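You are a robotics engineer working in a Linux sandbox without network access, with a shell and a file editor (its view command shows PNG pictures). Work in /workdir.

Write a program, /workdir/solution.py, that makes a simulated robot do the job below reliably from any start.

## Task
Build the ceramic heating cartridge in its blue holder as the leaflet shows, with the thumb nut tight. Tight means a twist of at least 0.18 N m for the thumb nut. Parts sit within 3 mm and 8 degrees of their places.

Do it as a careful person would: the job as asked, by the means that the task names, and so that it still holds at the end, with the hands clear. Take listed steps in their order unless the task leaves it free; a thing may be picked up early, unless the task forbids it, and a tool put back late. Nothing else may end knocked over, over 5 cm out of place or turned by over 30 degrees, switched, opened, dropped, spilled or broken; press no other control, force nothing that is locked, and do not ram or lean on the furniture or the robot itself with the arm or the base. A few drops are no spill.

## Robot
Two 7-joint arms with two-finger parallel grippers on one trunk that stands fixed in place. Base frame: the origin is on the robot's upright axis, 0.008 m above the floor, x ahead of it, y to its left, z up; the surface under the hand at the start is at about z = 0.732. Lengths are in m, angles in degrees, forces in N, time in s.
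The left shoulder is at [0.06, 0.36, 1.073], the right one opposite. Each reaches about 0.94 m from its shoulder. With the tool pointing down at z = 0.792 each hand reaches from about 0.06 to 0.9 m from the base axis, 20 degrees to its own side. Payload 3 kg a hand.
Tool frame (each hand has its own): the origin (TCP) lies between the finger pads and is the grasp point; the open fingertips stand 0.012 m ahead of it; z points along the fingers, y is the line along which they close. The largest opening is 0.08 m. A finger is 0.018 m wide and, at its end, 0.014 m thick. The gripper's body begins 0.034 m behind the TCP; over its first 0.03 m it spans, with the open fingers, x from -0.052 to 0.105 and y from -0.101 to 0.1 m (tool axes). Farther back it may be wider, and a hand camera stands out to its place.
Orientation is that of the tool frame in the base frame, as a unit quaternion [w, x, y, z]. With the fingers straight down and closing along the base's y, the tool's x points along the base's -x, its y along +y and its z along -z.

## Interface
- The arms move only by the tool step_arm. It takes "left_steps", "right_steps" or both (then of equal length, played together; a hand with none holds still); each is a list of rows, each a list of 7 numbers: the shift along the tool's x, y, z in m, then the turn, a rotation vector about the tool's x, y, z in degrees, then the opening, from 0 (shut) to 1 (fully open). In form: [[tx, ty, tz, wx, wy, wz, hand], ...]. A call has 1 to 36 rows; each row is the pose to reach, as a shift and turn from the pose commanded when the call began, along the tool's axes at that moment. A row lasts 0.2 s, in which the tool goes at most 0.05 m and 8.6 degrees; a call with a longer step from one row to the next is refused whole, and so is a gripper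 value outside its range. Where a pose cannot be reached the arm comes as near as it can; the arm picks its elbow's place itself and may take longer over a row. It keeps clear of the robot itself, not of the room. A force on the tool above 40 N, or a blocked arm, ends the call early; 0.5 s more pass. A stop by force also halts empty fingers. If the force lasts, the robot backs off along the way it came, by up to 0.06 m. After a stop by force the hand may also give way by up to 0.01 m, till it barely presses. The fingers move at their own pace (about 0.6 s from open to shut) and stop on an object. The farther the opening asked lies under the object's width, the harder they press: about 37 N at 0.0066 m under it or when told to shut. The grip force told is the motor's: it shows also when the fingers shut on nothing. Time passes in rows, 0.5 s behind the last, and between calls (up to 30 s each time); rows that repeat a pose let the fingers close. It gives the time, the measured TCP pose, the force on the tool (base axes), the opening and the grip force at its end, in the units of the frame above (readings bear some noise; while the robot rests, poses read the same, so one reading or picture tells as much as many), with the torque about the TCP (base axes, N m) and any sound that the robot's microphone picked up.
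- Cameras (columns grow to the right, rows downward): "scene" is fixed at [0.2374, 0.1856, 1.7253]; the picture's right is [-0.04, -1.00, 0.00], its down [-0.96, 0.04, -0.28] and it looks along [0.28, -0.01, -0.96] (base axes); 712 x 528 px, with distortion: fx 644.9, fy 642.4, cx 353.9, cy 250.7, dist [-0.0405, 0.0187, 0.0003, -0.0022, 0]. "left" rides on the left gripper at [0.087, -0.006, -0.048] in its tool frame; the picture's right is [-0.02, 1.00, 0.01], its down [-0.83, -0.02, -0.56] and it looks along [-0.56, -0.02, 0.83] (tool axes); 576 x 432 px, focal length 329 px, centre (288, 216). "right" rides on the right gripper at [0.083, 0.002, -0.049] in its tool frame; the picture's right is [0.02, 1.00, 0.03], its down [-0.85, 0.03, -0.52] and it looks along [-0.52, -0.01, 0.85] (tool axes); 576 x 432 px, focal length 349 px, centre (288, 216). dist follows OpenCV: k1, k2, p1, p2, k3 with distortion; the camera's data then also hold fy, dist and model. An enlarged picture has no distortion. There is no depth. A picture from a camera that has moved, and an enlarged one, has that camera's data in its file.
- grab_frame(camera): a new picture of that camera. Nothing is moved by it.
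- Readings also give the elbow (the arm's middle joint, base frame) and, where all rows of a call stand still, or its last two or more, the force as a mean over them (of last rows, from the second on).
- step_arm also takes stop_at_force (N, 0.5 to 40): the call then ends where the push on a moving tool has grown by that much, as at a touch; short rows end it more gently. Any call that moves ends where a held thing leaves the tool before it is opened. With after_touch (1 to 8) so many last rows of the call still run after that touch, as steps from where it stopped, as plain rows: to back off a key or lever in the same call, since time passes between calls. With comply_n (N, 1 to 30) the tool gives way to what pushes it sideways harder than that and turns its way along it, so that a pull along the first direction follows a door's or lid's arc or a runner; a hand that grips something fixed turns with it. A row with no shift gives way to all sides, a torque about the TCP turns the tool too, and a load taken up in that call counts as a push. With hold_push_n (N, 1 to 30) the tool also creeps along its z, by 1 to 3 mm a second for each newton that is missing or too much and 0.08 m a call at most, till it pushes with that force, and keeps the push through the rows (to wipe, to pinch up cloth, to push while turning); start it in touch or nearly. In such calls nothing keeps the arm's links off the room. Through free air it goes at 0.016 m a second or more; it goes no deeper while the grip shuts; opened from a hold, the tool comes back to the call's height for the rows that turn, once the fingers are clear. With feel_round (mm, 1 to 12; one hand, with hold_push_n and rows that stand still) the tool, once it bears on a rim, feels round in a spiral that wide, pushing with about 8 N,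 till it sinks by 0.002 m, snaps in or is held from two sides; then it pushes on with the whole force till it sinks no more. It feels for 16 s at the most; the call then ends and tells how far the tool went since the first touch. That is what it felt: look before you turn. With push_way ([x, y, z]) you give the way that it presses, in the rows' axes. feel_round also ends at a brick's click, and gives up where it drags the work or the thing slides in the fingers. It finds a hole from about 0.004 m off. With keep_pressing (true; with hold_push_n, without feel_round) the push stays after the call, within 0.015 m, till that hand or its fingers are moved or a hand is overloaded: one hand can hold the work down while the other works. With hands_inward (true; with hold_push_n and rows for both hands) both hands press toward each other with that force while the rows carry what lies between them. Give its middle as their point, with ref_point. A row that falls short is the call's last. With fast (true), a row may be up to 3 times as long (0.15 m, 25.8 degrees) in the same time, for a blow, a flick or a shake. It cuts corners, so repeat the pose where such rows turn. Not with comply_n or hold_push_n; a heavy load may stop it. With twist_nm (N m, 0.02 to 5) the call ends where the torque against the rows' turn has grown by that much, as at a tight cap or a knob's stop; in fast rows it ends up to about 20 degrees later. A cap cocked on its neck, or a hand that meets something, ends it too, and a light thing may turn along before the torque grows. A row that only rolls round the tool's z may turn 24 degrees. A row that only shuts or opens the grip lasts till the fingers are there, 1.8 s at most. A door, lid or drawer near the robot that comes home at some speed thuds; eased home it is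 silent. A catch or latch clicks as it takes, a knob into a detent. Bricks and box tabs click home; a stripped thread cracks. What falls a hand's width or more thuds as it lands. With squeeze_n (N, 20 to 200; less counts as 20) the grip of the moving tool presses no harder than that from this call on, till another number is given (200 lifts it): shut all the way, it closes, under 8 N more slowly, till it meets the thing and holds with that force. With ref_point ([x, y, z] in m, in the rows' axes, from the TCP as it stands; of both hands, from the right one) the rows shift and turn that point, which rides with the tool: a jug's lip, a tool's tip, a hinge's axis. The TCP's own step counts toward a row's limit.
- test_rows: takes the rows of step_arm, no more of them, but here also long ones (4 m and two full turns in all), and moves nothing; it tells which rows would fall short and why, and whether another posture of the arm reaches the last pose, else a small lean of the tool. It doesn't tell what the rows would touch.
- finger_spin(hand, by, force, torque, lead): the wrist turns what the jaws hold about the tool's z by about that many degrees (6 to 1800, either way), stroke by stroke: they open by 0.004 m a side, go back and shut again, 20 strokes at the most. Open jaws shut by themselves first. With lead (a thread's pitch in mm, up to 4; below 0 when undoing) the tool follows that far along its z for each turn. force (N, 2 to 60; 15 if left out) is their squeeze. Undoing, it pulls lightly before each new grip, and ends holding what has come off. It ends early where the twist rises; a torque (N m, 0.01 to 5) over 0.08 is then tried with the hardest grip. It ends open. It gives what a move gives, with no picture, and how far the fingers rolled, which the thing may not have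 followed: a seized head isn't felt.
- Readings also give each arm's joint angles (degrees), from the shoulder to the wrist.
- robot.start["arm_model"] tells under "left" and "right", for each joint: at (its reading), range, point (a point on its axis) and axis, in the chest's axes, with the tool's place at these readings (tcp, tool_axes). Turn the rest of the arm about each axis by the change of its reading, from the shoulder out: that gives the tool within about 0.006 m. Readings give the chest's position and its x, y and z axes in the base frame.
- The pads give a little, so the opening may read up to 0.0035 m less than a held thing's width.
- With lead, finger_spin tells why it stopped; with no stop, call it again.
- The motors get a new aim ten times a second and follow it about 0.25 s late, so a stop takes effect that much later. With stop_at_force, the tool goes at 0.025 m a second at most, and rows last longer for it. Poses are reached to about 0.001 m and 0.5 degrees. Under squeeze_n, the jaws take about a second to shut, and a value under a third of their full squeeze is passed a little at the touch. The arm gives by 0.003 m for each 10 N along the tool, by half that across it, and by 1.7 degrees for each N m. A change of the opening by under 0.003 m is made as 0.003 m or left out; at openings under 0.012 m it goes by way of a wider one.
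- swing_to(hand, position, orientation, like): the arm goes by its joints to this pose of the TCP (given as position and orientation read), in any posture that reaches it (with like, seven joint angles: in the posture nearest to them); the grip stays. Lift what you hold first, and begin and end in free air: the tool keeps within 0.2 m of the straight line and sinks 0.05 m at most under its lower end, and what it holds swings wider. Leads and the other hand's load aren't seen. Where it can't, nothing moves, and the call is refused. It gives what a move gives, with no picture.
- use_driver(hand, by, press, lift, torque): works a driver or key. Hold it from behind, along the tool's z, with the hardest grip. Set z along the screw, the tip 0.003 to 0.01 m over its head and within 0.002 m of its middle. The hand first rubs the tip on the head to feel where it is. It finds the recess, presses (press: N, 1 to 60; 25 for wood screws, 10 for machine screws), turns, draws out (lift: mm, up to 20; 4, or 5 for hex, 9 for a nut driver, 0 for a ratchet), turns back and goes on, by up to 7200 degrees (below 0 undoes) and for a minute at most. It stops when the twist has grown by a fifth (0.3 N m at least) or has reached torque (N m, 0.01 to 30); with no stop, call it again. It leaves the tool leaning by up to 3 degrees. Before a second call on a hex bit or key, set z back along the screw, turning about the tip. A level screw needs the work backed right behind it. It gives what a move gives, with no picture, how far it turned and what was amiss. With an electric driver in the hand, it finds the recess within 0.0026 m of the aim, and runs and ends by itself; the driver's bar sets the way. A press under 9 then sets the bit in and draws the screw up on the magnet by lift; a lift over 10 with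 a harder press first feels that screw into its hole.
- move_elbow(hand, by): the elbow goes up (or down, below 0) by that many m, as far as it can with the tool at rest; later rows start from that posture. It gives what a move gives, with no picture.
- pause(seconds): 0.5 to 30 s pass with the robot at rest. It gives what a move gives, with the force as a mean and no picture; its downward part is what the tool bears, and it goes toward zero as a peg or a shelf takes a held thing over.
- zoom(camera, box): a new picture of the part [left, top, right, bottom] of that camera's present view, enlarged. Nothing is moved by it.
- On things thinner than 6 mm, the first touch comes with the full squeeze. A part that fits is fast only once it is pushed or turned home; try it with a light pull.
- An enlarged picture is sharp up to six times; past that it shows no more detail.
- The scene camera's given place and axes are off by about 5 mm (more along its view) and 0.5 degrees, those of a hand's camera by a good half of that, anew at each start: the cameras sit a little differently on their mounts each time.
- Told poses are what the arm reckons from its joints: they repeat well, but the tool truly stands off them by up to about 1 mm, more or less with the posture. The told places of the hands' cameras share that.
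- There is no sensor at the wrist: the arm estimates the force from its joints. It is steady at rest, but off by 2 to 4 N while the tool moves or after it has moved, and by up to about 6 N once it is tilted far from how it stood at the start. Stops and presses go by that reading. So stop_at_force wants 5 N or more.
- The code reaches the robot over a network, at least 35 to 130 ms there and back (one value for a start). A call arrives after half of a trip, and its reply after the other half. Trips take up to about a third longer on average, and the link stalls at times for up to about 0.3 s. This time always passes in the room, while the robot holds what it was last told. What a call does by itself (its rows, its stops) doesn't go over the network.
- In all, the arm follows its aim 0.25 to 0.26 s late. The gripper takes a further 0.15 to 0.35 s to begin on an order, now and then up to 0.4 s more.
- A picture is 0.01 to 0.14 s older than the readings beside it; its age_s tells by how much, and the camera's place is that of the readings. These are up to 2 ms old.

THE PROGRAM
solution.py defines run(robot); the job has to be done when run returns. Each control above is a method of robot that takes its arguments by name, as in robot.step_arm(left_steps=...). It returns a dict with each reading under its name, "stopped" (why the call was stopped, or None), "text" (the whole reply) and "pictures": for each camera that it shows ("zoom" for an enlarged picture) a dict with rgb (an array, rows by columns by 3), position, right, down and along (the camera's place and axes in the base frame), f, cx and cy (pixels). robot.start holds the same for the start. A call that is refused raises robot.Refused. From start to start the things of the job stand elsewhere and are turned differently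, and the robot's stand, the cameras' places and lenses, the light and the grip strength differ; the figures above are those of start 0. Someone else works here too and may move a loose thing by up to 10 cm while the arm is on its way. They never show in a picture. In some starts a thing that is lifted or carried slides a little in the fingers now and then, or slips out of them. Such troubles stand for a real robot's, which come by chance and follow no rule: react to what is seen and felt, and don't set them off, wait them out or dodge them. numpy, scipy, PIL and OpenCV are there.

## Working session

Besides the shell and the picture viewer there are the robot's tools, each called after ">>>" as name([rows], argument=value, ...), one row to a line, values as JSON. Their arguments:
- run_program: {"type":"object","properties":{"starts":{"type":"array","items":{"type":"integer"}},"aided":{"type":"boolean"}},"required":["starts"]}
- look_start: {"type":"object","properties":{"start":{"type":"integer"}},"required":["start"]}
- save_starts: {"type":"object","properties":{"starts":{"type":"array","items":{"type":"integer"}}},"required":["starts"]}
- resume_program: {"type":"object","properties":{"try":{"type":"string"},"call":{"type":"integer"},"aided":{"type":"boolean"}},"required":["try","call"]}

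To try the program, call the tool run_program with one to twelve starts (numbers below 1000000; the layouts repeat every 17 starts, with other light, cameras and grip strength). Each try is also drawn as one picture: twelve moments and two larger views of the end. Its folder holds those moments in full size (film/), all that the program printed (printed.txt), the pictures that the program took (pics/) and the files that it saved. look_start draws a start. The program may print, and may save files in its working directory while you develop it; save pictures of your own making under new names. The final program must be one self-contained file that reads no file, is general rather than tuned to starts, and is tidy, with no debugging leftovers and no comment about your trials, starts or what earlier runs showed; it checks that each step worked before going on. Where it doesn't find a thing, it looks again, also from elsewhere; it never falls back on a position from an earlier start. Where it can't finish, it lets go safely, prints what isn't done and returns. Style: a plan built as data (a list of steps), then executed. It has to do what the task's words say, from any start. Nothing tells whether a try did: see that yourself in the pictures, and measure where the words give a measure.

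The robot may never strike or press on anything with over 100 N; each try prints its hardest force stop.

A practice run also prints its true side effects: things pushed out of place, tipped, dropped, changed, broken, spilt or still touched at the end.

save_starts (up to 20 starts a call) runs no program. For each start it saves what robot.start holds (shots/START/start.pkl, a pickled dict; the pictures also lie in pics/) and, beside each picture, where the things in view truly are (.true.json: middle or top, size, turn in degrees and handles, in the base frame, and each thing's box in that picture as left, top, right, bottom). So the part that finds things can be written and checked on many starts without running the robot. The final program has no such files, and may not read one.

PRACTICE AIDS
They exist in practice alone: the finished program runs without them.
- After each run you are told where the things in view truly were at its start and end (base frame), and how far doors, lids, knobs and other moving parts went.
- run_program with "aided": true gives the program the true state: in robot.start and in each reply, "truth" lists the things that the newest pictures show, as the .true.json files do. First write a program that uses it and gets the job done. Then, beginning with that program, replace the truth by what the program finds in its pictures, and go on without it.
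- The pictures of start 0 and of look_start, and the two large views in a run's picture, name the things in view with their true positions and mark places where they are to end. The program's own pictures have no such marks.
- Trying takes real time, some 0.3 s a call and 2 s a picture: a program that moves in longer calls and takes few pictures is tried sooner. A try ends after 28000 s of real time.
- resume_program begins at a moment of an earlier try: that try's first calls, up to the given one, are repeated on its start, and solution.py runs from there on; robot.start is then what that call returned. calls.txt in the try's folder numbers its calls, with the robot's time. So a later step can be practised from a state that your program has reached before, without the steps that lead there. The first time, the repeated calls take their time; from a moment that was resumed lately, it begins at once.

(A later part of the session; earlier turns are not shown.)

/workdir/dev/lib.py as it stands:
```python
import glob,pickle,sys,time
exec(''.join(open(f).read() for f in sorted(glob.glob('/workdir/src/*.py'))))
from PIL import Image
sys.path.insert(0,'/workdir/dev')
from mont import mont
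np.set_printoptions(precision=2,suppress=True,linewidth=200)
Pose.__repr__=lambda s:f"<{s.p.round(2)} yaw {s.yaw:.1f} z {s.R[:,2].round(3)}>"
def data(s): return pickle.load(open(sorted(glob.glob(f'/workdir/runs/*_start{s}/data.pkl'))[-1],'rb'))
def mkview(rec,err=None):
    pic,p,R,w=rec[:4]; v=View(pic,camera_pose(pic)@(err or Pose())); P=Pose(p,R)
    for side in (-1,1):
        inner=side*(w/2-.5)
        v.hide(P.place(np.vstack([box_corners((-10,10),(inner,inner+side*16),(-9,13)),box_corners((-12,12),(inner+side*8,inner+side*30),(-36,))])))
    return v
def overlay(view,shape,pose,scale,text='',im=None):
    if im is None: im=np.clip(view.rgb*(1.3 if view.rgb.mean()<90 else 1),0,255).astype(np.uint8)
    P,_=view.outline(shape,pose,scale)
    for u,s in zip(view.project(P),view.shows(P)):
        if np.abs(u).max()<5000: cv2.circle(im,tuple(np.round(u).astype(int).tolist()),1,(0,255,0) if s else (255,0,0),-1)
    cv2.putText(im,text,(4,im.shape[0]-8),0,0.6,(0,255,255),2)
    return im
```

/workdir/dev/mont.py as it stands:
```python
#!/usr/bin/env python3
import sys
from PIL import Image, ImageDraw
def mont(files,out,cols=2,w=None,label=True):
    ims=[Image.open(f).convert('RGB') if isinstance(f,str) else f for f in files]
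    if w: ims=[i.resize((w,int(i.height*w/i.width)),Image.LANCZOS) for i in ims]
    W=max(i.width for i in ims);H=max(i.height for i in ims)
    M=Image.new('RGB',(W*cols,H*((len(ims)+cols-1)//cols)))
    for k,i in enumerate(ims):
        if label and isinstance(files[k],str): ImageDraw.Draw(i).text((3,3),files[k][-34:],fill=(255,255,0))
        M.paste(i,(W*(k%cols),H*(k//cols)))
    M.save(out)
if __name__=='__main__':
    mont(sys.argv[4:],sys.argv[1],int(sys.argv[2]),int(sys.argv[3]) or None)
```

>>> run_program(starts=[10,11,12,13,14,15,16,17,18], aided=true)

```text
start 10: the program ran to its end; ended at 30 s after 55 calls; force stops 0; side effects: none; picture: runs/010_start10/film.png
truly, at the start (base frame, m): terminal head middle [0.327, 0.345, 0.857], turned 43.0 degrees; white spacer middle [0.34, 0.171, 0.761], turned -93.0 degrees; white spacer middle [0.595, 0.025, 0.761], turned -44.0 degrees; wound segment middle [0.452, 0.422, 0.761], turned -14.0 degrees; wound segment middle [0.542, 0.399, 0.761], turned 109.0 degrees; wound segment middle [0.667, 0.505, 0.761], turned -81.0 degrees; wound segment middle [0.594, 0.339, 0.761], turned -16.0 degrees; brown end piece middle [0.483, -0.058, 0.759], turned -3.0 degrees; thick washer middle [0.625, 0.298, 0.753], turned 131.0 degrees; thumb nut middle [0.561, -0.058, 0.759], turned -102.0 degrees; cartridge leaflet middle [0.813, 0.123, 0.879], turned -92.0 degrees; copper short element middle [0.769, -0.18, 0.815], turned -85.0 degrees
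truly, at the end (base frame, m): terminal head middle [0.327, 0.345, 0.857], turned 43.0 degrees; white spacer middle [0.34, 0.171, 0.761], turned -93.0 degrees; white spacer middle [0.595, 0.025, 0.761], turned -44.0 degrees; wound segment middle [0.452, 0.422, 0.761], turned -14.0 degrees; wound segment middle [0.542, 0.399, 0.761], turned 109.0 degrees; wound segment middle [0.667, 0.505, 0.761], turned -81.0 degrees; wound segment middle [0.594, 0.339, 0.761], turned -16.0 degrees; brown end piece middle [0.483, -0.058, 0.759], turned -3.0 degrees; thick washer middle [0.625, 0.298, 0.753], turned 131.0 degrees; thumb nut middle [0.561, -0.058, 0.759], turned -102.0 degrees; cartridge leaflet middle [0.813, 0.123, 0.879], turned -92.0 degrees; round cover middle [0.699, -0.388, 0.914], turned -85.0 degrees; small boiler middle [0.709, -0.387, 0.824], turned -85.0 degrees; copper short element middle [0.769, -0.18, 0.815], turned -85.0 degrees

start 11: the program ran to its end; ended at 35 s after 55 calls; force stops 0; side effects: none; picture: runs/010_start11/film.png
truly, at the start (base frame, m): terminal head middle [0.422, 0.539, 0.839], turned 114.0 degrees; white spacer middle [0.497, 0.499, 0.75], turned 107.0 degrees; white spacer middle [0.713, 0.515, 0.75], turned -80.0 degrees; wound segment middle [0.673, 0.02, 0.75], turned 32.0 degrees; wound segment middle [0.485, 0.37, 0.75], turned 100.0 degrees; wound segment middle [0.564, 0.236, 0.75], turned 122.0 degrees; wound segment middle [0.711, 0.372, 0.75], turned 154.0 degrees; brown end piece middle [0.649, 0.487, 0.748], turned -170.0 degrees; thick washer middle [0.569, 0.127, 0.743], turned -90.0 degrees; thumb nut middle [0.658, 0.302, 0.748], turned -2.0 degrees; copper short element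 middle [0.861, 0.001, 0.805], turned -79.0 degrees
truly, at the end (base frame, m): terminal head middle [0.422, 0.539, 0.839], turned 114.0 degrees; white spacer middle [0.497, 0.499, 0.75], turned 107.0 degrees; white spacer middle [0.713, 0.515, 0.75], turned -80.0 degrees; wound segment middle [0.673, 0.02, 0.75], turned 32.0 degrees; wound segment middle [0.485, 0.37, 0.75], turned 100.0 degrees; wound segment middle [0.564, 0.236, 0.75], turned 122.0 degrees; wound segment middle [0.711, 0.372, 0.75], turned 154.0 degrees; brown end piece middle [0.649, 0.487, 0.748], turned -170.0 degrees; thick washer middle [0.569, 0.127, 0.743], turned -90.0 degrees; thumb nut middle [0.658, 0.302, 0.748], turned -2.0 degrees; copper short element middle [0.861, 0.001, 0.805], turned -79.0 degrees; cartridge leaflet middle [0.877, 0.327, 0.862], turned -83.0 degrees

start 12: the program ran to its end; ended at 32 s after 58 calls; force stops 0; side effects: none; picture: runs/010_start12/film.png
truly, at the start (base frame, m): terminal head middle [0.372, 0.215, 0.834], turned -98.0 degrees; white spacer middle [0.405, 0.459, 0.747], turned 175.0 degrees; white spacer middle [0.443, 0.265, 0.747], turned 124.0 degrees; wound segment middle [0.636, -0.08, 0.747], turned -40.0 degrees; wound segment middle [0.445, 0.035, 0.747], turned -50.0 degrees; wound segment middle [0.537, 0.356, 0.747], turned 90.0 degrees; wound segment middle [0.533, 0.096, 0.747], turned 56.0 degrees; brown end piece middle [0.445, 0.34, 0.745], turned -16.0 degrees; thick washer middle [0.611, 0.261, 0.74], turned -85.0 degrees; thumb nut middle [0.542, -0.012, 0.745], turned -121.0 degrees; copper short element middle [0.772, -0.187, 0.802], turned -85.0 degrees; cartridge leaflet middle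 [0.796, 0.313, 0.869], turned -83.0 degrees; round cover middle [0.702, -0.394, 0.901], turned -85.0 degrees
truly, at the end (base frame, m): terminal head middle [0.372, 0.215, 0.834], turned -98.0 degrees; white spacer middle [0.405, 0.459, 0.747], turned 175.0 degrees; white spacer middle [0.443, 0.265, 0.747], turned 124.0 degrees; wound segment middle [0.636, -0.08, 0.747], turned -40.0 degrees; wound segment middle [0.445, 0.035, 0.747], turned -50.0 degrees; wound segment middle [0.537, 0.356, 0.747], turned 90.0 degrees; wound segment middle [0.533, 0.096, 0.747], turned 56.0 degrees; brown end piece middle [0.445, 0.34, 0.745], turned -16.0 degrees; thick washer middle [0.611, 0.261, 0.74], turned -85.0 degrees; thumb nut middle [0.542, -0.012, 0.745], turned -121.0 degrees; cartridge leaflet middle [0.796, 0.313, 0.869], turned -83.0 degrees; round cover middle [0.702, -0.394, 0.901], turned -85.0 degrees; small boiler middle [0.713, -0.393, 0.812], turned -85.0 degrees

start 13: the program ran to its end; ended at 31 s after 61 calls; force stops 0; side effects: none; picture: runs/010_start13/film.png
truly, at the start (base frame, m): terminal head middle [0.668, 0.412, 0.854], turned -24.0 degrees; white spacer middle [0.502, 0.449, 0.758], turned -9.0 degrees; white spacer middle [0.42, -0.065, 0.758], turned -78.0 degrees; wound segment middle [0.423, 0.307, 0.758], turned -152.0 degrees; wound segment middle [0.713, 0.312, 0.758], turned -154.0 degrees; wound segment middle [0.634, 0.154, 0.758], turned 147.0 degrees; wound segment middle [0.568, -0.091, 0.758], turned 123.0 degrees; brown end piece middle [0.442, 0.168, 0.756], turned -11.0 degrees; thick washer middle [0.451, 0.03, 0.751], turned -61.0 degrees; thumb nut middle [0.416, 0.221, 0.756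], turned 103.0 degrees; copper short element middle [0.765, -0.197, 0.811], turned -91.0 degrees; round cover middle [0.672, -0.395, 0.908], turned -91.0 degrees; small boiler middle [0.682, -0.396, 0.82], turned -91.0 degrees; cartridge leaflet middle [0.867, 0.162, 0.889], turned -86.0 degrees
truly, at the end (base frame, m): terminal head middle [0.668, 0.412, 0.854], turned -24.0 degrees; white spacer middle [0.502, 0.449, 0.758], turned -9.0 degrees; white spacer middle [0.42, -0.065, 0.758], turned -78.0 degrees; wound segment middle [0.423, 0.307, 0.758], turned -152.0 degrees; wound segment middle [0.713, 0.312, 0.758], turned -154.0 degrees; wound segment middle [0.634, 0.154, 0.758], turned 147.0 degrees; wound segment middle [0.568, -0.091, 0.758], turned 123.0 degrees; brown end piece middle [0.442, 0.168, 0.756], turned -11.0 degrees; thick washer middle [0.451, 0.03, 0.751], turned -61.0 degrees; thumb nut middle [0.416, 0.221, 0.756], turned 103.0 degrees; round cover middle [0.672, -0.395, 0.908], turned -91.0 degrees; cartridge leaflet middle [0.867, 0.162, 0.889], turned -86.0 degrees; small boiler middle [0.682, -0.396, 0.82], turned -91.0 degrees

start 14: the program ran to its end; ended at 30 s after 62 calls; force stops 0; side effects: none; picture: runs/010_start14/film.png
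truly, at the start (base frame, m): terminal head middle [0.57, 0.3, 0.837], turned 6.0 degrees; white spacer middle [0.437, 0.231, 0.752], turned 98.0 degrees; white spacer middle [0.471, 0.29, 0.752], turned 171.0 degrees; wound segment middle [0.551, -0.086, 0.752], turned -86.0 degrees; wound segment middle [0.591, 0.084, 0.752], turned -34.0 degrees; wound segment middle [0.624, -0.029, 0.752], turned -167.0 degrees; wound segment middle [0.538, 0.045, 0.752], turned 130.0 degrees; brown end piece middle [0.713, 0.311, 0.75], turned 84.0 degrees; thick washer middle [0.679, 0.151, 0.745], turned -148.0 degrees; thumb nut middle [0.56, 0.363, 0.75], turned 109.0 degrees; copper short element middle [0.81, -0.216, 0.806], turned -87.0 degrees; round cover middle [0.73, -0.42, 0.903], turned -87.0 degrees; small boiler middle [0.741, -0.42, 0.816], turned -87.0 degrees
truly, at the end (base frame, m): terminal head middle [0.57, 0.3, 0.837], turned 6.0 degrees; white spacer middle [0.437, 0.231, 0.752], turned 98.0 degrees; white spacer middle [0.471, 0.29, 0.752], turned 171.0 degrees; wound segment middle [0.551, -0.086, 0.752], turned -86.0 degrees; wound segment middle [0.591, 0.084, 0.752], turned -34.0 degrees; wound segment middle [0.624, -0.029, 0.752], turned -167.0 degrees; wound segment middle [0.538, 0.045, 0.752], turned 130.0 degrees; brown end piece middle [0.713, 0.311, 0.75], turned 84.0 degrees; thick washer middle [0.679, 0.151, 0.745], turned -148.0 degrees; thumb nut middle [0.56, 0.363, 0.75], turned 109.0 degrees; cartridge leaflet middle [0.888, 0.207, 0.874], turned -76.0 degrees; round cover middle [0.73, -0.42, 0.903], turned -87.0 degrees

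start 15: the program ran to its end; ended at 31 s after 53 calls; force stops 0; side effects: none; picture: runs/010_start15/film.png
truly, at the start (base frame, m): terminal head middle [0.599, 0.609, 0.841], turned 152.0 degrees; white spacer middle [0.757, 0.208, 0.752], turned -164.0 degrees; white spacer middle [0.601, 0.261, 0.752], turned 168.0 degrees; wound segment middle [0.663, 0.438, 0.752], turned -11.0 degrees; wound segment middle [0.453, 0.298, 0.752], turned 152.0 degrees; wound segment middle [0.448, 0.613, 0.752], turned -172.0 degrees; wound segment middle [0.638, 0.126, 0.752], turned -20.0 degrees; brown end piece middle [0.661, 0.279, 0.75], turned -98.0 degrees; thick washer middle [0.576, 0.486, 0.745], turned -34.0 degrees; thumb nut middle [0.438, 0.392, 0.75], turned -19.0 degrees; copper short element middle [0.887, -0.005, 0.809], turned -75.0 degrees
truly, at the end (base frame, m): terminal head middle [0.599, 0.609, 0.841], turned 152.0 degrees; white spacer middle [0.601, 0.261, 0.752], turned 168.0 degrees; wound segment middle [0.663, 0.438, 0.752], turned -11.0 degrees; wound segment middle [0.453, 0.298, 0.752], turned 152.0 degrees; wound segment middle [0.448, 0.613, 0.752], turned -172.0 degrees; wound segment middle [0.638, 0.126, 0.752], turned -20.0 degrees; brown end piece middle [0.661, 0.279, 0.75], turned -98.0 degrees; thick washer middle [0.576, 0.486, 0.745], turned -34.0 degrees; thumb nut middle [0.438, 0.392, 0.75], turned -19.0 degrees; copper short element middle [0.887, -0.005, 0.809], turned -75.0 degrees; cartridge leaflet middle [0.855, 0.393, 0.875], turned -76.0 degrees

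start 16: the program ran to its end; ended at 30 s after 64 calls; force stops 0; side effects: none; picture: runs/010_start16/film.png
truly, at the start (base frame, m): terminal head middle [0.775, 0.106, 0.834], turned 85.0 degrees; white spacer middle [0.636, 0.204, 0.746], turned -118.0 degrees; white spacer middle [0.402, 0.005, 0.746], turned 81.0 degrees; wound segment middle [0.6, -0.057, 0.746], turned 14.0 degrees; wound segment middle [0.523, 0.101, 0.746], turned 127.0 degrees; wound segment middle [0.799, -0.183, 0.746], turned -45.0 degrees; wound segment middle [0.457, 0.15, 0.746], turned -34.0 degrees; brown end piece middle [0.723, 0.026, 0.745], turned 140.0 degrees; thick washer middle [0.507, -0.144, 0.74], turned 65.0 degrees; thumb nut middle [0.582, 0.336, 0.745], turned 164.0 degrees; copper short element middle [0.771, -0.385, 0.803], turned -98.0 degrees
truly, at the end (base frame, m): terminal head middle [0.775, 0.106, 0.834], turned 85.0 degrees; white spacer middle [0.636, 0.204, 0.746], turned -118.0 degrees; white spacer middle [0.402, 0.005, 0.746], turned 81.0 degrees; wound segment middle [0.6, -0.057, 0.746], turned 14.0 degrees; wound segment middle [0.523, 0.101, 0.746], turned 127.0 degrees; wound segment middle [0.799, -0.183, 0.746], turned -45.0 degrees; wound segment middle [0.457, 0.15, 0.746], turned -34.0 degrees; brown end piece middle [0.723, 0.026, 0.745], turned 140.0 degrees; thick washer middle [0.507, -0.144, 0.74], turned 65.0 degrees; thumb nut middle [0.582, 0.336, 0.745], turned 164.0 degrees; round cover middle [0.653, -0.57, 0.905], turned -98.0 degrees; small boiler middle [0.664, -0.571, 0.813], turned -98.0 degrees

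start 17: the program ran to its end; ended at 29 s after 64 calls; force stops 0; side effects: none; picture: runs/010_start17/film.png
truly, at the start (base frame, m): terminal head middle [0.581, 0.374, 0.832], turned 145.0 degrees; white spacer middle [0.455, 0.036, 0.743], turned -6.0 degrees; white spacer middle [0.549, -0.019, 0.743], turned -20.0 degrees; wound segment middle [0.642, 0.276, 0.743], turned -119.0 degrees; wound segment middle [0.456, 0.297, 0.743], turned -61.0 degrees; wound segment middle [0.594, 0.135, 0.743], turned -146.0 degrees; wound segment middle [0.675, 0.063, 0.743], turned 99.0 degrees; brown end piece middle [0.417, 0.139, 0.741], turned 7.0 degrees; thick washer middle [0.763, -0.013, 0.736], turned 139.0 degrees; thumb nut middle [0.679, 0.159, 0.741], turned 83.0 degrees; copper short element middle [0.776, -0.207, 0.798], turned -88.0 degrees; cartridge leaflet middle [0.851, 0.294, 0.868], turned -84.0 degrees; round cover middle [0.694, -0.411, 0.898], turned -88.0 degrees
truly, at the end (base frame, m): terminal head middle [0.581, 0.374, 0.832], turned 145.0 degrees; white spacer middle [0.455, 0.036, 0.743], turned -6.0 degrees; white spacer middle [0.549, -0.019, 0.743], turned -20.0 degrees; wound segment middle [0.642, 0.276, 0.743], turned -119.0 degrees; wound segment middle [0.456, 0.297, 0.743], turned -61.0 degrees; wound segment middle [0.594, 0.135, 0.743], turned -146.0 degrees; wound segment middle [0.675, 0.063, 0.743], turned 99.0 degrees; brown end piece middle [0.417, 0.139, 0.741], turned 7.0 degrees; thick washer middle [0.763, -0.013, 0.736], turned 139.0 degrees; thumb nut middle [0.679, 0.159, 0.741], turned 83.0 degrees; round cover middle [0.694, -0.411, 0.898], turned -88.0 degrees; cartridge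 leaflet middle [0.851, 0.294, 0.868], turned -84.0 degrees; small boiler middle [0.705, -0.41, 0.808], turned -88.0 degrees

start 18: the program ran to its end; ended at 30 s after 53 calls; force stops 0; side effects: none; picture: runs/010_start18/film.png
truly, at the start (base frame, m): terminal head middle [0.487, 0.299, 0.844], turned 32.0 degrees; white spacer middle [0.526, 0.437, 0.749], turned 0.0 degrees; white spacer middle [0.652, 0.352, 0.749], turned -136.0 degrees; wound segment middle [0.445, 0.01, 0.749], turned -142.0 degrees; wound segment middle [0.585, 0.115, 0.749], turned 157.0 degrees; wound segment middle [0.445, 0.42, 0.749], turned -104.0 degrees; wound segment middle [0.631, 0.146, 0.749], turned -117.0 degrees; brown end piece middle [0.588, 0.486, 0.747], turned -3.0 degrees; thick washer middle [0.708, 0.016, 0.742], turned 120.0 degrees; thumb nut middle [0.356, 0.538, 0.747], turned 14.0 degrees; copper short element middle [0.879, -0.063, 0.804], turned -79.0 degrees; round cover middle [0.83, -0.276, 0.904], turned -79.0 degrees; cartridge leaflet middle [0.847, 0.398, 0.88], turned -79.0 degrees
truly, at the end (base frame, m): terminal head middle [0.487, 0.299, 0.844], turned 32.0 degrees; white spacer middle [0.526, 0.437, 0.749], turned 0.0 degrees; white spacer middle [0.652, 0.352, 0.749], turned -136.0 degrees; wound segment middle [0.445, 0.01, 0.749], turned -142.0 degrees; wound segment middle [0.585, 0.115, 0.749], turned 157.0 degrees; wound segment middle [0.445, 0.42, 0.749], turned -104.0 degrees; wound segment middle [0.631, 0.146, 0.749], turned -117.0 degrees; brown end piece middle [0.588, 0.486, 0.747], turned -3.0 degrees; thick washer middle [0.708, 0.016, 0.742], turned 120.0 degrees; thumb nut middle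 [0.356, 0.538, 0.747], turned 14.0 degrees; cartridge leaflet middle [0.847, 0.398, 0.88], turned -79.0 degrees
```

>>> run_program(starts=[19,20,21,22,23,24,25,26], aided=true)

```text
start 19: the program ran to its end; ended at 32 s after 53 calls; force stops 0; side effects: none; picture: runs/011_start19/film.png
truly, at the start (base frame, m): terminal head middle [0.452, 0.193, 0.834], turned 123.0 degrees; white spacer middle [0.613, -0.2, 0.742], turned 119.0 degrees; white spacer middle [0.587, 0.015, 0.742], turned 167.0 degrees; wound segment middle [0.416, 0.141, 0.742], turned 167.0 degrees; wound segment middle [0.494, -0.156, 0.742], turned -136.0 degrees; wound segment middle [0.509, 0.124, 0.742], turned -106.0 degrees; wound segment middle [0.652, 0.436, 0.742], turned 6.0 degrees; brown end piece middle [0.691, 0.251, 0.74], turned -175.0 degrees; thick washer middle [0.691, 0.142, 0.735], turned 58.0 degrees; thumb nut middle [0.683, 0.324, 0.74], turned 81.0 degrees; copper short element middle [0.767, -0.294, 0.796], turned -99.0 degrees
truly, at the end (base frame, m): terminal head middle [0.452, 0.193, 0.834], turned 123.0 degrees; white spacer middle [0.613, -0.2, 0.742], turned 119.0 degrees; white spacer middle [0.587, 0.015, 0.742], turned 167.0 degrees; wound segment middle [0.416, 0.141, 0.742], turned 167.0 degrees; wound segment middle [0.494, -0.156, 0.742], turned -136.0 degrees; wound segment middle [0.509, 0.124, 0.742], turned -106.0 degrees; wound segment middle [0.652, 0.436, 0.742], turned 6.0 degrees; brown end piece middle [0.691, 0.251, 0.74], turned -175.0 degrees; thick washer middle [0.691, 0.142, 0.735], turned 58.0 degrees; thumb nut middle [0.683, 0.324, 0.74], turned 81.0 degrees; round cover middle [0.647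, -0.477, 0.895], turned -99.0 degrees; small boiler middle [0.657, -0.479, 0.806], turned -99.0 degrees; cartridge leaflet middle [0.939, 0.195, 0.871], turned -96.0 degrees

start 20: the program ran to its end; ended at 28 s after 62 calls; force stops 0; side effects: none; picture: runs/011_start20/film.png
truly, at the start (base frame, m): terminal head middle [0.639, 0.379, 0.841], turned -13.0 degrees; white spacer middle [0.454, 0.081, 0.756], turned -14.0 degrees; white spacer middle [0.691, 0.321, 0.756], turned 24.0 degrees; wound segment middle [0.449, 0.169, 0.756], turned -91.0 degrees; wound segment middle [0.576, -0.037, 0.756], turned 111.0 degrees; wound segment middle [0.717, 0.091, 0.756], turned -148.0 degrees; wound segment middle [0.739, 0.005, 0.756], turned -53.0 degrees; brown end piece middle [0.741, 0.231, 0.755], turned -18.0 degrees; thick washer middle [0.676, 0.184, 0.75], turned -59.0 degrees; thumb nut middle [0.661, 0.074, 0.755], turned -155.0 degrees; copper short element middle [0.804, -0.274, 0.815], turned -94.0 degrees
truly, at the end (base frame, m): terminal head middle [0.639, 0.379, 0.841], turned -13.0 degrees; white spacer middle [0.454, 0.081, 0.756], turned -14.0 degrees; white spacer middle [0.691, 0.321, 0.756], turned 24.0 degrees; wound segment middle [0.449, 0.169, 0.756], turned -91.0 degrees; wound segment middle [0.576, -0.037, 0.756], turned 111.0 degrees; wound segment middle [0.717, 0.091, 0.756], turned -148.0 degrees; wound segment middle [0.739, 0.005, 0.756], turned -53.0 degrees; brown end piece middle [0.741, 0.231, 0.755], turned -18.0 degrees; thick washer middle [0.676, 0.184, 0.75], turned -59.0 degrees; thumb nut middle [0.661, 0.074, 0.755], turned -155.0 degrees; round cover middle [0.701, -0.468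, 0.919], turned -94.0 degrees; cartridge leaflet middle [0.891, 0.082, 0.873], turned -100.0 degrees; small boiler middle [0.712, -0.469, 0.825], turned -94.0 degrees

start 21: the program ran to its end; ended at 34 s after 59 calls; force stops 0; side effects: none; picture: runs/011_start21/film.png
truly, at the start (base frame, m): terminal head middle [0.71, 0.404, 0.832], turned -155.0 degrees; white spacer middle [0.7, 0.234, 0.745], turned 126.0 degrees; white spacer middle [0.576, 0.053, 0.745], turned 150.0 degrees; wound segment middle [0.672, 0.484, 0.745], turned -108.0 degrees; wound segment middle [0.542, 0.466, 0.745], turned -116.0 degrees; wound segment middle [0.594, -0.019, 0.745], turned 168.0 degrees; wound segment middle [0.487, 0.245, 0.745], turned 68.0 degrees; brown end piece middle [0.543, 0.361, 0.743], turned 126.0 degrees; thick washer middle [0.409, 0.075, 0.738], turned 29.0 degrees; thumb nut middle [0.723, 0.096, 0.743], turned 99.0 degrees; copper short element middle [0.814, -0.205, 0.8], turned -90.0 degrees; cartridge leaflet middle [0.905, 0.252, 0.876], turned -85.0 degrees
truly, at the end (base frame, m): terminal head middle [0.71, 0.404, 0.832], turned -155.0 degrees; white spacer middle [0.7, 0.234, 0.745], turned 126.0 degrees; wound segment middle [0.672, 0.484, 0.745], turned -108.0 degrees; wound segment middle [0.542, 0.466, 0.745], turned -116.0 degrees; wound segment middle [0.487, 0.245, 0.745], turned 68.0 degrees; brown end piece middle [0.543, 0.361, 0.743], turned 126.0 degrees; thick washer middle [0.409, 0.075, 0.738], turned 29.0 degrees; thumb nut middle [0.723, 0.096, 0.743], turned 99.0 degrees; round cover middle [0.724, -0.405, 0.901], turned -90.0 degrees; cartridge leaflet middle [0.905, 0.252, 0.876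], turned -85.0 degrees

start 22: the program ran to its end; ended at 31 s after 61 calls; force stops 0; side effects: none; picture: runs/011_start22/film.png
truly, at the start (base frame, m): terminal head middle [0.666, 0.293, 0.845], turned -27.0 degrees; white spacer middle [0.599, 0.028, 0.758], turned 140.0 degrees; white spacer middle [0.472, 0.362, 0.758], turned -71.0 degrees; wound segment middle [0.36, -0.082, 0.758], turned -65.0 degrees; wound segment middle [0.564, -0.033, 0.758], turned -3.0 degrees; wound segment middle [0.566, 0.36, 0.758], turned -144.0 degrees; wound segment middle [0.695, 0.112, 0.758], turned -52.0 degrees; brown end piece middle [0.735, 0.378, 0.756], turned -150.0 degrees; thick washer middle [0.659, -0.043, 0.751], turned 167.0 degrees; thumb nut middle [0.406, 0.13, 0.756], turned 48.0 degrees; copper short element middle [0.762, -0.276, 0.815], turned -96.0 degrees; cartridge leaflet middle [0.871, 0.03, 0.872], turned -90.0 degrees; round cover middle [0.653, -0.467, 0.918], turned -96.0 degrees; small boiler middle [0.664, -0.468, 0.825], turned -96.0 degrees
truly, at the end (base frame, m): terminal head middle [0.666, 0.293, 0.845], turned -27.0 degrees; white spacer middle [0.599, 0.028, 0.758], turned 140.0 degrees; white spacer middle [0.472, 0.362, 0.758], turned -71.0 degrees; wound segment middle [0.36, -0.082, 0.758], turned -65.0 degrees; wound segment middle [0.564, -0.033, 0.758], turned -3.0 degrees; wound segment middle [0.566, 0.36, 0.758], turned -144.0 degrees; wound segment middle [0.695, 0.112, 0.758], turned -52.0 degrees; brown end piece middle [0.735, 0.378, 0.756], turned -150.0 degrees; thick washer middle [0.659, -0.043, 0.751], turned 167.0 degrees; thumb nut middle [0.406, 0.13, 0.756], turned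 48.0 degrees; round cover middle [0.653, -0.467, 0.918], turned -96.0 degrees; cartridge leaflet middle [0.871, 0.03, 0.872], turned -90.0 degrees; small boiler middle [0.664, -0.468, 0.825], turned -96.0 degrees

start 23: the program ran to its end; ended at 34 s after 55 calls; force stops 0; side effects: none; picture: runs/011_start23/film.png
truly, at the start (base frame, m): terminal head middle [0.517, 0.45, 0.836], turned 70.0 degrees; white spacer middle [0.542, 0.193, 0.746], turned -138.0 degrees; white spacer middle [0.666, 0.256, 0.746], turned 178.0 degrees; wound segment middle [0.457, 0.244, 0.746], turned -128.0 degrees; wound segment middle [0.416, 0.45, 0.746], turned -18.0 degrees; wound segment middle [0.639, 0.026, 0.746], turned -172.0 degrees; wound segment middle [0.598, 0.526, 0.746], turned -32.0 degrees; brown end piece middle [0.814, 0.124, 0.744], turned 5.0 degrees; thick washer middle [0.576, 0.084, 0.739], turned 123.0 degrees; thumb nut middle [0.711, 0.296, 0.744], turned 66.0 degrees; copper short element middle [0.876, -0.029, 0.803], turned -76.0 degrees
truly, at the end (base frame, m): terminal head middle [0.517, 0.45, 0.836], turned 70.0 degrees; white spacer middle [0.542, 0.193, 0.746], turned -138.0 degrees; white spacer middle [0.666, 0.256, 0.746], turned 178.0 degrees; wound segment middle [0.457, 0.244, 0.746], turned -128.0 degrees; wound segment middle [0.416, 0.45, 0.746], turned -18.0 degrees; wound segment middle [0.639, 0.026, 0.746], turned -172.0 degrees; wound segment middle [0.598, 0.526, 0.746], turned -32.0 degrees; brown end piece middle [0.814, 0.124, 0.744], turned 5.0 degrees; thumb nut middle [0.711, 0.296, 0.744], turned 66.0 degrees; copper short element middle [0.876, -0.029, 0.803], turned -76.0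 degrees

start 24: the program ran to its end; ended at 31 s after 64 calls; force stops 0; side effects: none; picture: runs/011_start24/film.png
truly, at the start (base frame, m): terminal head middle [0.707, 0.321, 0.843], turned 66.0 degrees; white spacer middle [0.738, 0.033, 0.756], turned 140.0 degrees; white spacer middle [0.723, -0.222, 0.756], turned 104.0 degrees; wound segment middle [0.742, 0.122, 0.756], turned 75.0 degrees; wound segment middle [0.632, -0.074, 0.756], turned -64.0 degrees; wound segment middle [0.69, 0.185, 0.756], turned -88.0 degrees; wound segment middle [0.737, -0.078, 0.756], turned 2.0 degrees; brown end piece middle [0.62, -0.144, 0.754], turned -106.0 degrees; thick washer middle [0.391, -0.101, 0.749], turned 158.0 degrees; thumb nut middle [0.451, -0.009, 0.754], turned 100.0 degrees; copper short element middle [0.78, -0.406, 0.81], turned -101.0 degrees; round cover middle [0.655, -0.587, 0.909], turned -101.0 degrees; small boiler middle [0.666, -0.589, 0.82], turned -101.0 degrees
truly, at the end (base frame, m): terminal head middle [0.707, 0.321, 0.843], turned 66.0 degrees; white spacer middle [0.738, 0.033, 0.756], turned 140.0 degrees; white spacer middle [0.723, -0.222, 0.756], turned 104.0 degrees; wound segment middle [0.742, 0.122, 0.756], turned 75.0 degrees; wound segment middle [0.632, -0.074, 0.756], turned -64.0 degrees; wound segment middle [0.69, 0.185, 0.756], turned -88.0 degrees; wound segment middle [0.737, -0.078, 0.756], turned 2.0 degrees; brown end piece middle [0.62, -0.144, 0.754], turned -106.0 degrees; thick washer middle [0.391, -0.101, 0.749], turned 158.0 degrees; thumb nut middle [0.451, -0.009, 0.754], turned 100.0 degrees; round cover middle [0.655, -0.587, 0.909], turned -101.0 degrees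; small boiler middle [0.666, -0.589, 0.82], turned -101.0 degrees

start 25: the program ran to its end; ended at 28 s after 65 calls; force stops 0; side effects: none; picture: runs/011_start25/film.png
truly, at the start (base frame, m): terminal head middle [0.567, 0.274, 0.828], turned -10.0 degrees; white spacer middle [0.462, 0.064, 0.741], turned -59.0 degrees; white spacer middle [0.63, -0.21, 0.741], turned 171.0 degrees; wound segment middle [0.564, 0.13, 0.741], turned 173.0 degrees; wound segment middle [0.725, 0.244, 0.741], turned 87.0 degrees; wound segment middle [0.698, -0.064, 0.741], turned -144.0 degrees; wound segment middle [0.791, 0.077, 0.741], turned -16.0 degrees; brown end piece middle [0.503, 0.137, 0.739], turned -27.0 degrees; thick washer middle [0.763, 0.199, 0.734], turned 50.0 degrees; thumb nut middle [0.624, -0.126, 0.739], turned 80.0 degrees
truly, at the end (base frame, m): terminal head middle [0.567, 0.274, 0.828], turned -10.0 degrees; white spacer middle [0.462, 0.064, 0.741], turned -59.0 degrees; white spacer middle [0.63, -0.21, 0.741], turned 171.0 degrees; wound segment middle [0.564, 0.13, 0.741], turned 173.0 degrees; wound segment middle [0.725, 0.244, 0.741], turned 87.0 degrees; wound segment middle [0.698, -0.064, 0.741], turned -144.0 degrees; wound segment middle [0.791, 0.077, 0.741], turned -16.0 degrees; brown end piece middle [0.503, 0.137, 0.739], turned -27.0 degrees; thick washer middle [0.763, 0.199, 0.734], turned 50.0 degrees; thumb nut middle [0.624, -0.126, 0.739], turned 80.0 degrees; round cover middle [0.702, -0.549, 0.894], turned -97.0 degrees

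start 26: the program ran to its end; ended at 32 s after 57 calls; force stops 0; side effects: none; picture: runs/011_start26/film.png
truly, at the start (base frame, m): terminal head middle [0.548, 0.478, 0.849], turned 127.0 degrees; white spacer middle [0.682, 0.306, 0.755], turned -23.0 degrees; white spacer middle [0.544, 0.399, 0.755], turned -60.0 degrees; wound segment middle [0.402, 0.294, 0.755], turned -12.0 degrees; wound segment middle [0.581, 0.144, 0.755], turned -21.0 degrees; wound segment middle [0.733, 0.566, 0.755], turned -149.0 degrees; wound segment middle [0.445, 0.217, 0.755], turned 76.0 degrees; brown end piece middle [0.729, -0.081, 0.753], turned -115.0 degrees; thick washer middle [0.65, 0.049, 0.748], turned 58.0 degrees; thumb nut middle [0.465, 0.014, 0.753], turned 144.0 degrees; copper short element middle [0.869, -0.133, 0.811], turned -82.0 degrees; cartridge leaflet middle [0.873, 0.243, 0.878], turned -85.0 degrees
truly, at the end (base frame, m): terminal head middle [0.548, 0.478, 0.849], turned 127.0 degrees; white spacer middle [0.682, 0.306, 0.755], turned -23.0 degrees; white spacer middle [0.544, 0.399, 0.755], turned -60.0 degrees; wound segment middle [0.402, 0.294, 0.755], turned -12.0 degrees; wound segment middle [0.581, 0.144, 0.755], turned -21.0 degrees; wound segment middle [0.733, 0.566, 0.755], turned -149.0 degrees; wound segment middle [0.445, 0.217, 0.755], turned 76.0 degrees; brown end piece middle [0.729, -0.081, 0.753], turned -115.0 degrees; thick washer middle [0.65, 0.049, 0.748], turned 58.0 degrees; thumb nut middle [0.465, 0.014, 0.753], turned 144.0 degrees; cartridge leaflet middle [0.873, 0.243, 0.878], turned -85.0 degrees
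```

```bash
cd /workdir && tail -6 runs/010_start10/log.txt | cut -c1-420
cat > /tmp/a.py <<'EOF'
exec(open('/workdir/dev/lib.py').read())
ims=[]
for s in (10,13,15,16):
    D=data(s)
    for k in (0,4,10): ims.append(Image.fromarray(D['wide'][k][0]['rgb'][::-1,::-1]))
mont(ims,'/tmp/m.png',3,480)
EOF
python3 /tmp/a.py
```

```text
#53 t=26.6 left step_arm n=13  p=[ 559.8  149.4 1051.3] yaw -90.3 lean 20.0 w=80.1 F=[0.2 0.2 1.2] q=[ -1   6  31 114 -22  72 -52]  
want [[ 18.25   5.53  10.58 113.88 -19.62  71.56 -53.34]]
#54 t=28.1 left swing_to n=0 {'hand': 'left', 'position': [0.5598, 0.1494, 1.0513], 'orientation': [-0.122, 0.698, 0.695, 0.124], 'like': [18.25017739193425, 5.533602172126785, 10.578878604884018, 113.87789455341117, -19.623754005347184, 71.56286702002939, -53.342285026180356]} p=[ 559.9  149.3 1051.1] yaw -90.0 lean 20.0 w=80.1 F=[ 0.  -0.8  0. ] q=[ 17   6  12 114 -20  72 -53]  
want [[ -2.52   6.51  32.11 113.63 -21.83  72.38 -51.49]]
#55 t=29.4 left swing_to n=0 {'hand': 'left', 'position': [0.5599, 0.1493, 1.0511], 'orientation': [-0.122, 0.696, 0.696, 0.123], 'like': [-2.520156029911647, 6.508774324533763, 32.10933352632579, 113.62955169883242, -21.825042352625225, 72.37511688381974, -51.48909254847771]} p=[ 559.5  149.1 1051.2] yaw -90.1 lean 20.0 w=80.1 F=[-0.8 -0.8  0.8] q=[ -2   6  32 114 -22  72 -52]  
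#56 t=30.3 left move_elbow n=0 {'hand': 'left', 'by': 0.2} p=[ 559.6  149.2 1050.9] yaw -90.0 lean 20.0 w=80.1 F=[-0.9 -0.7  0.7] q=[ -2   6  32 114 -22  72 -52]  ['left hand out of reach, approached as far as the arm can: row 1']
```

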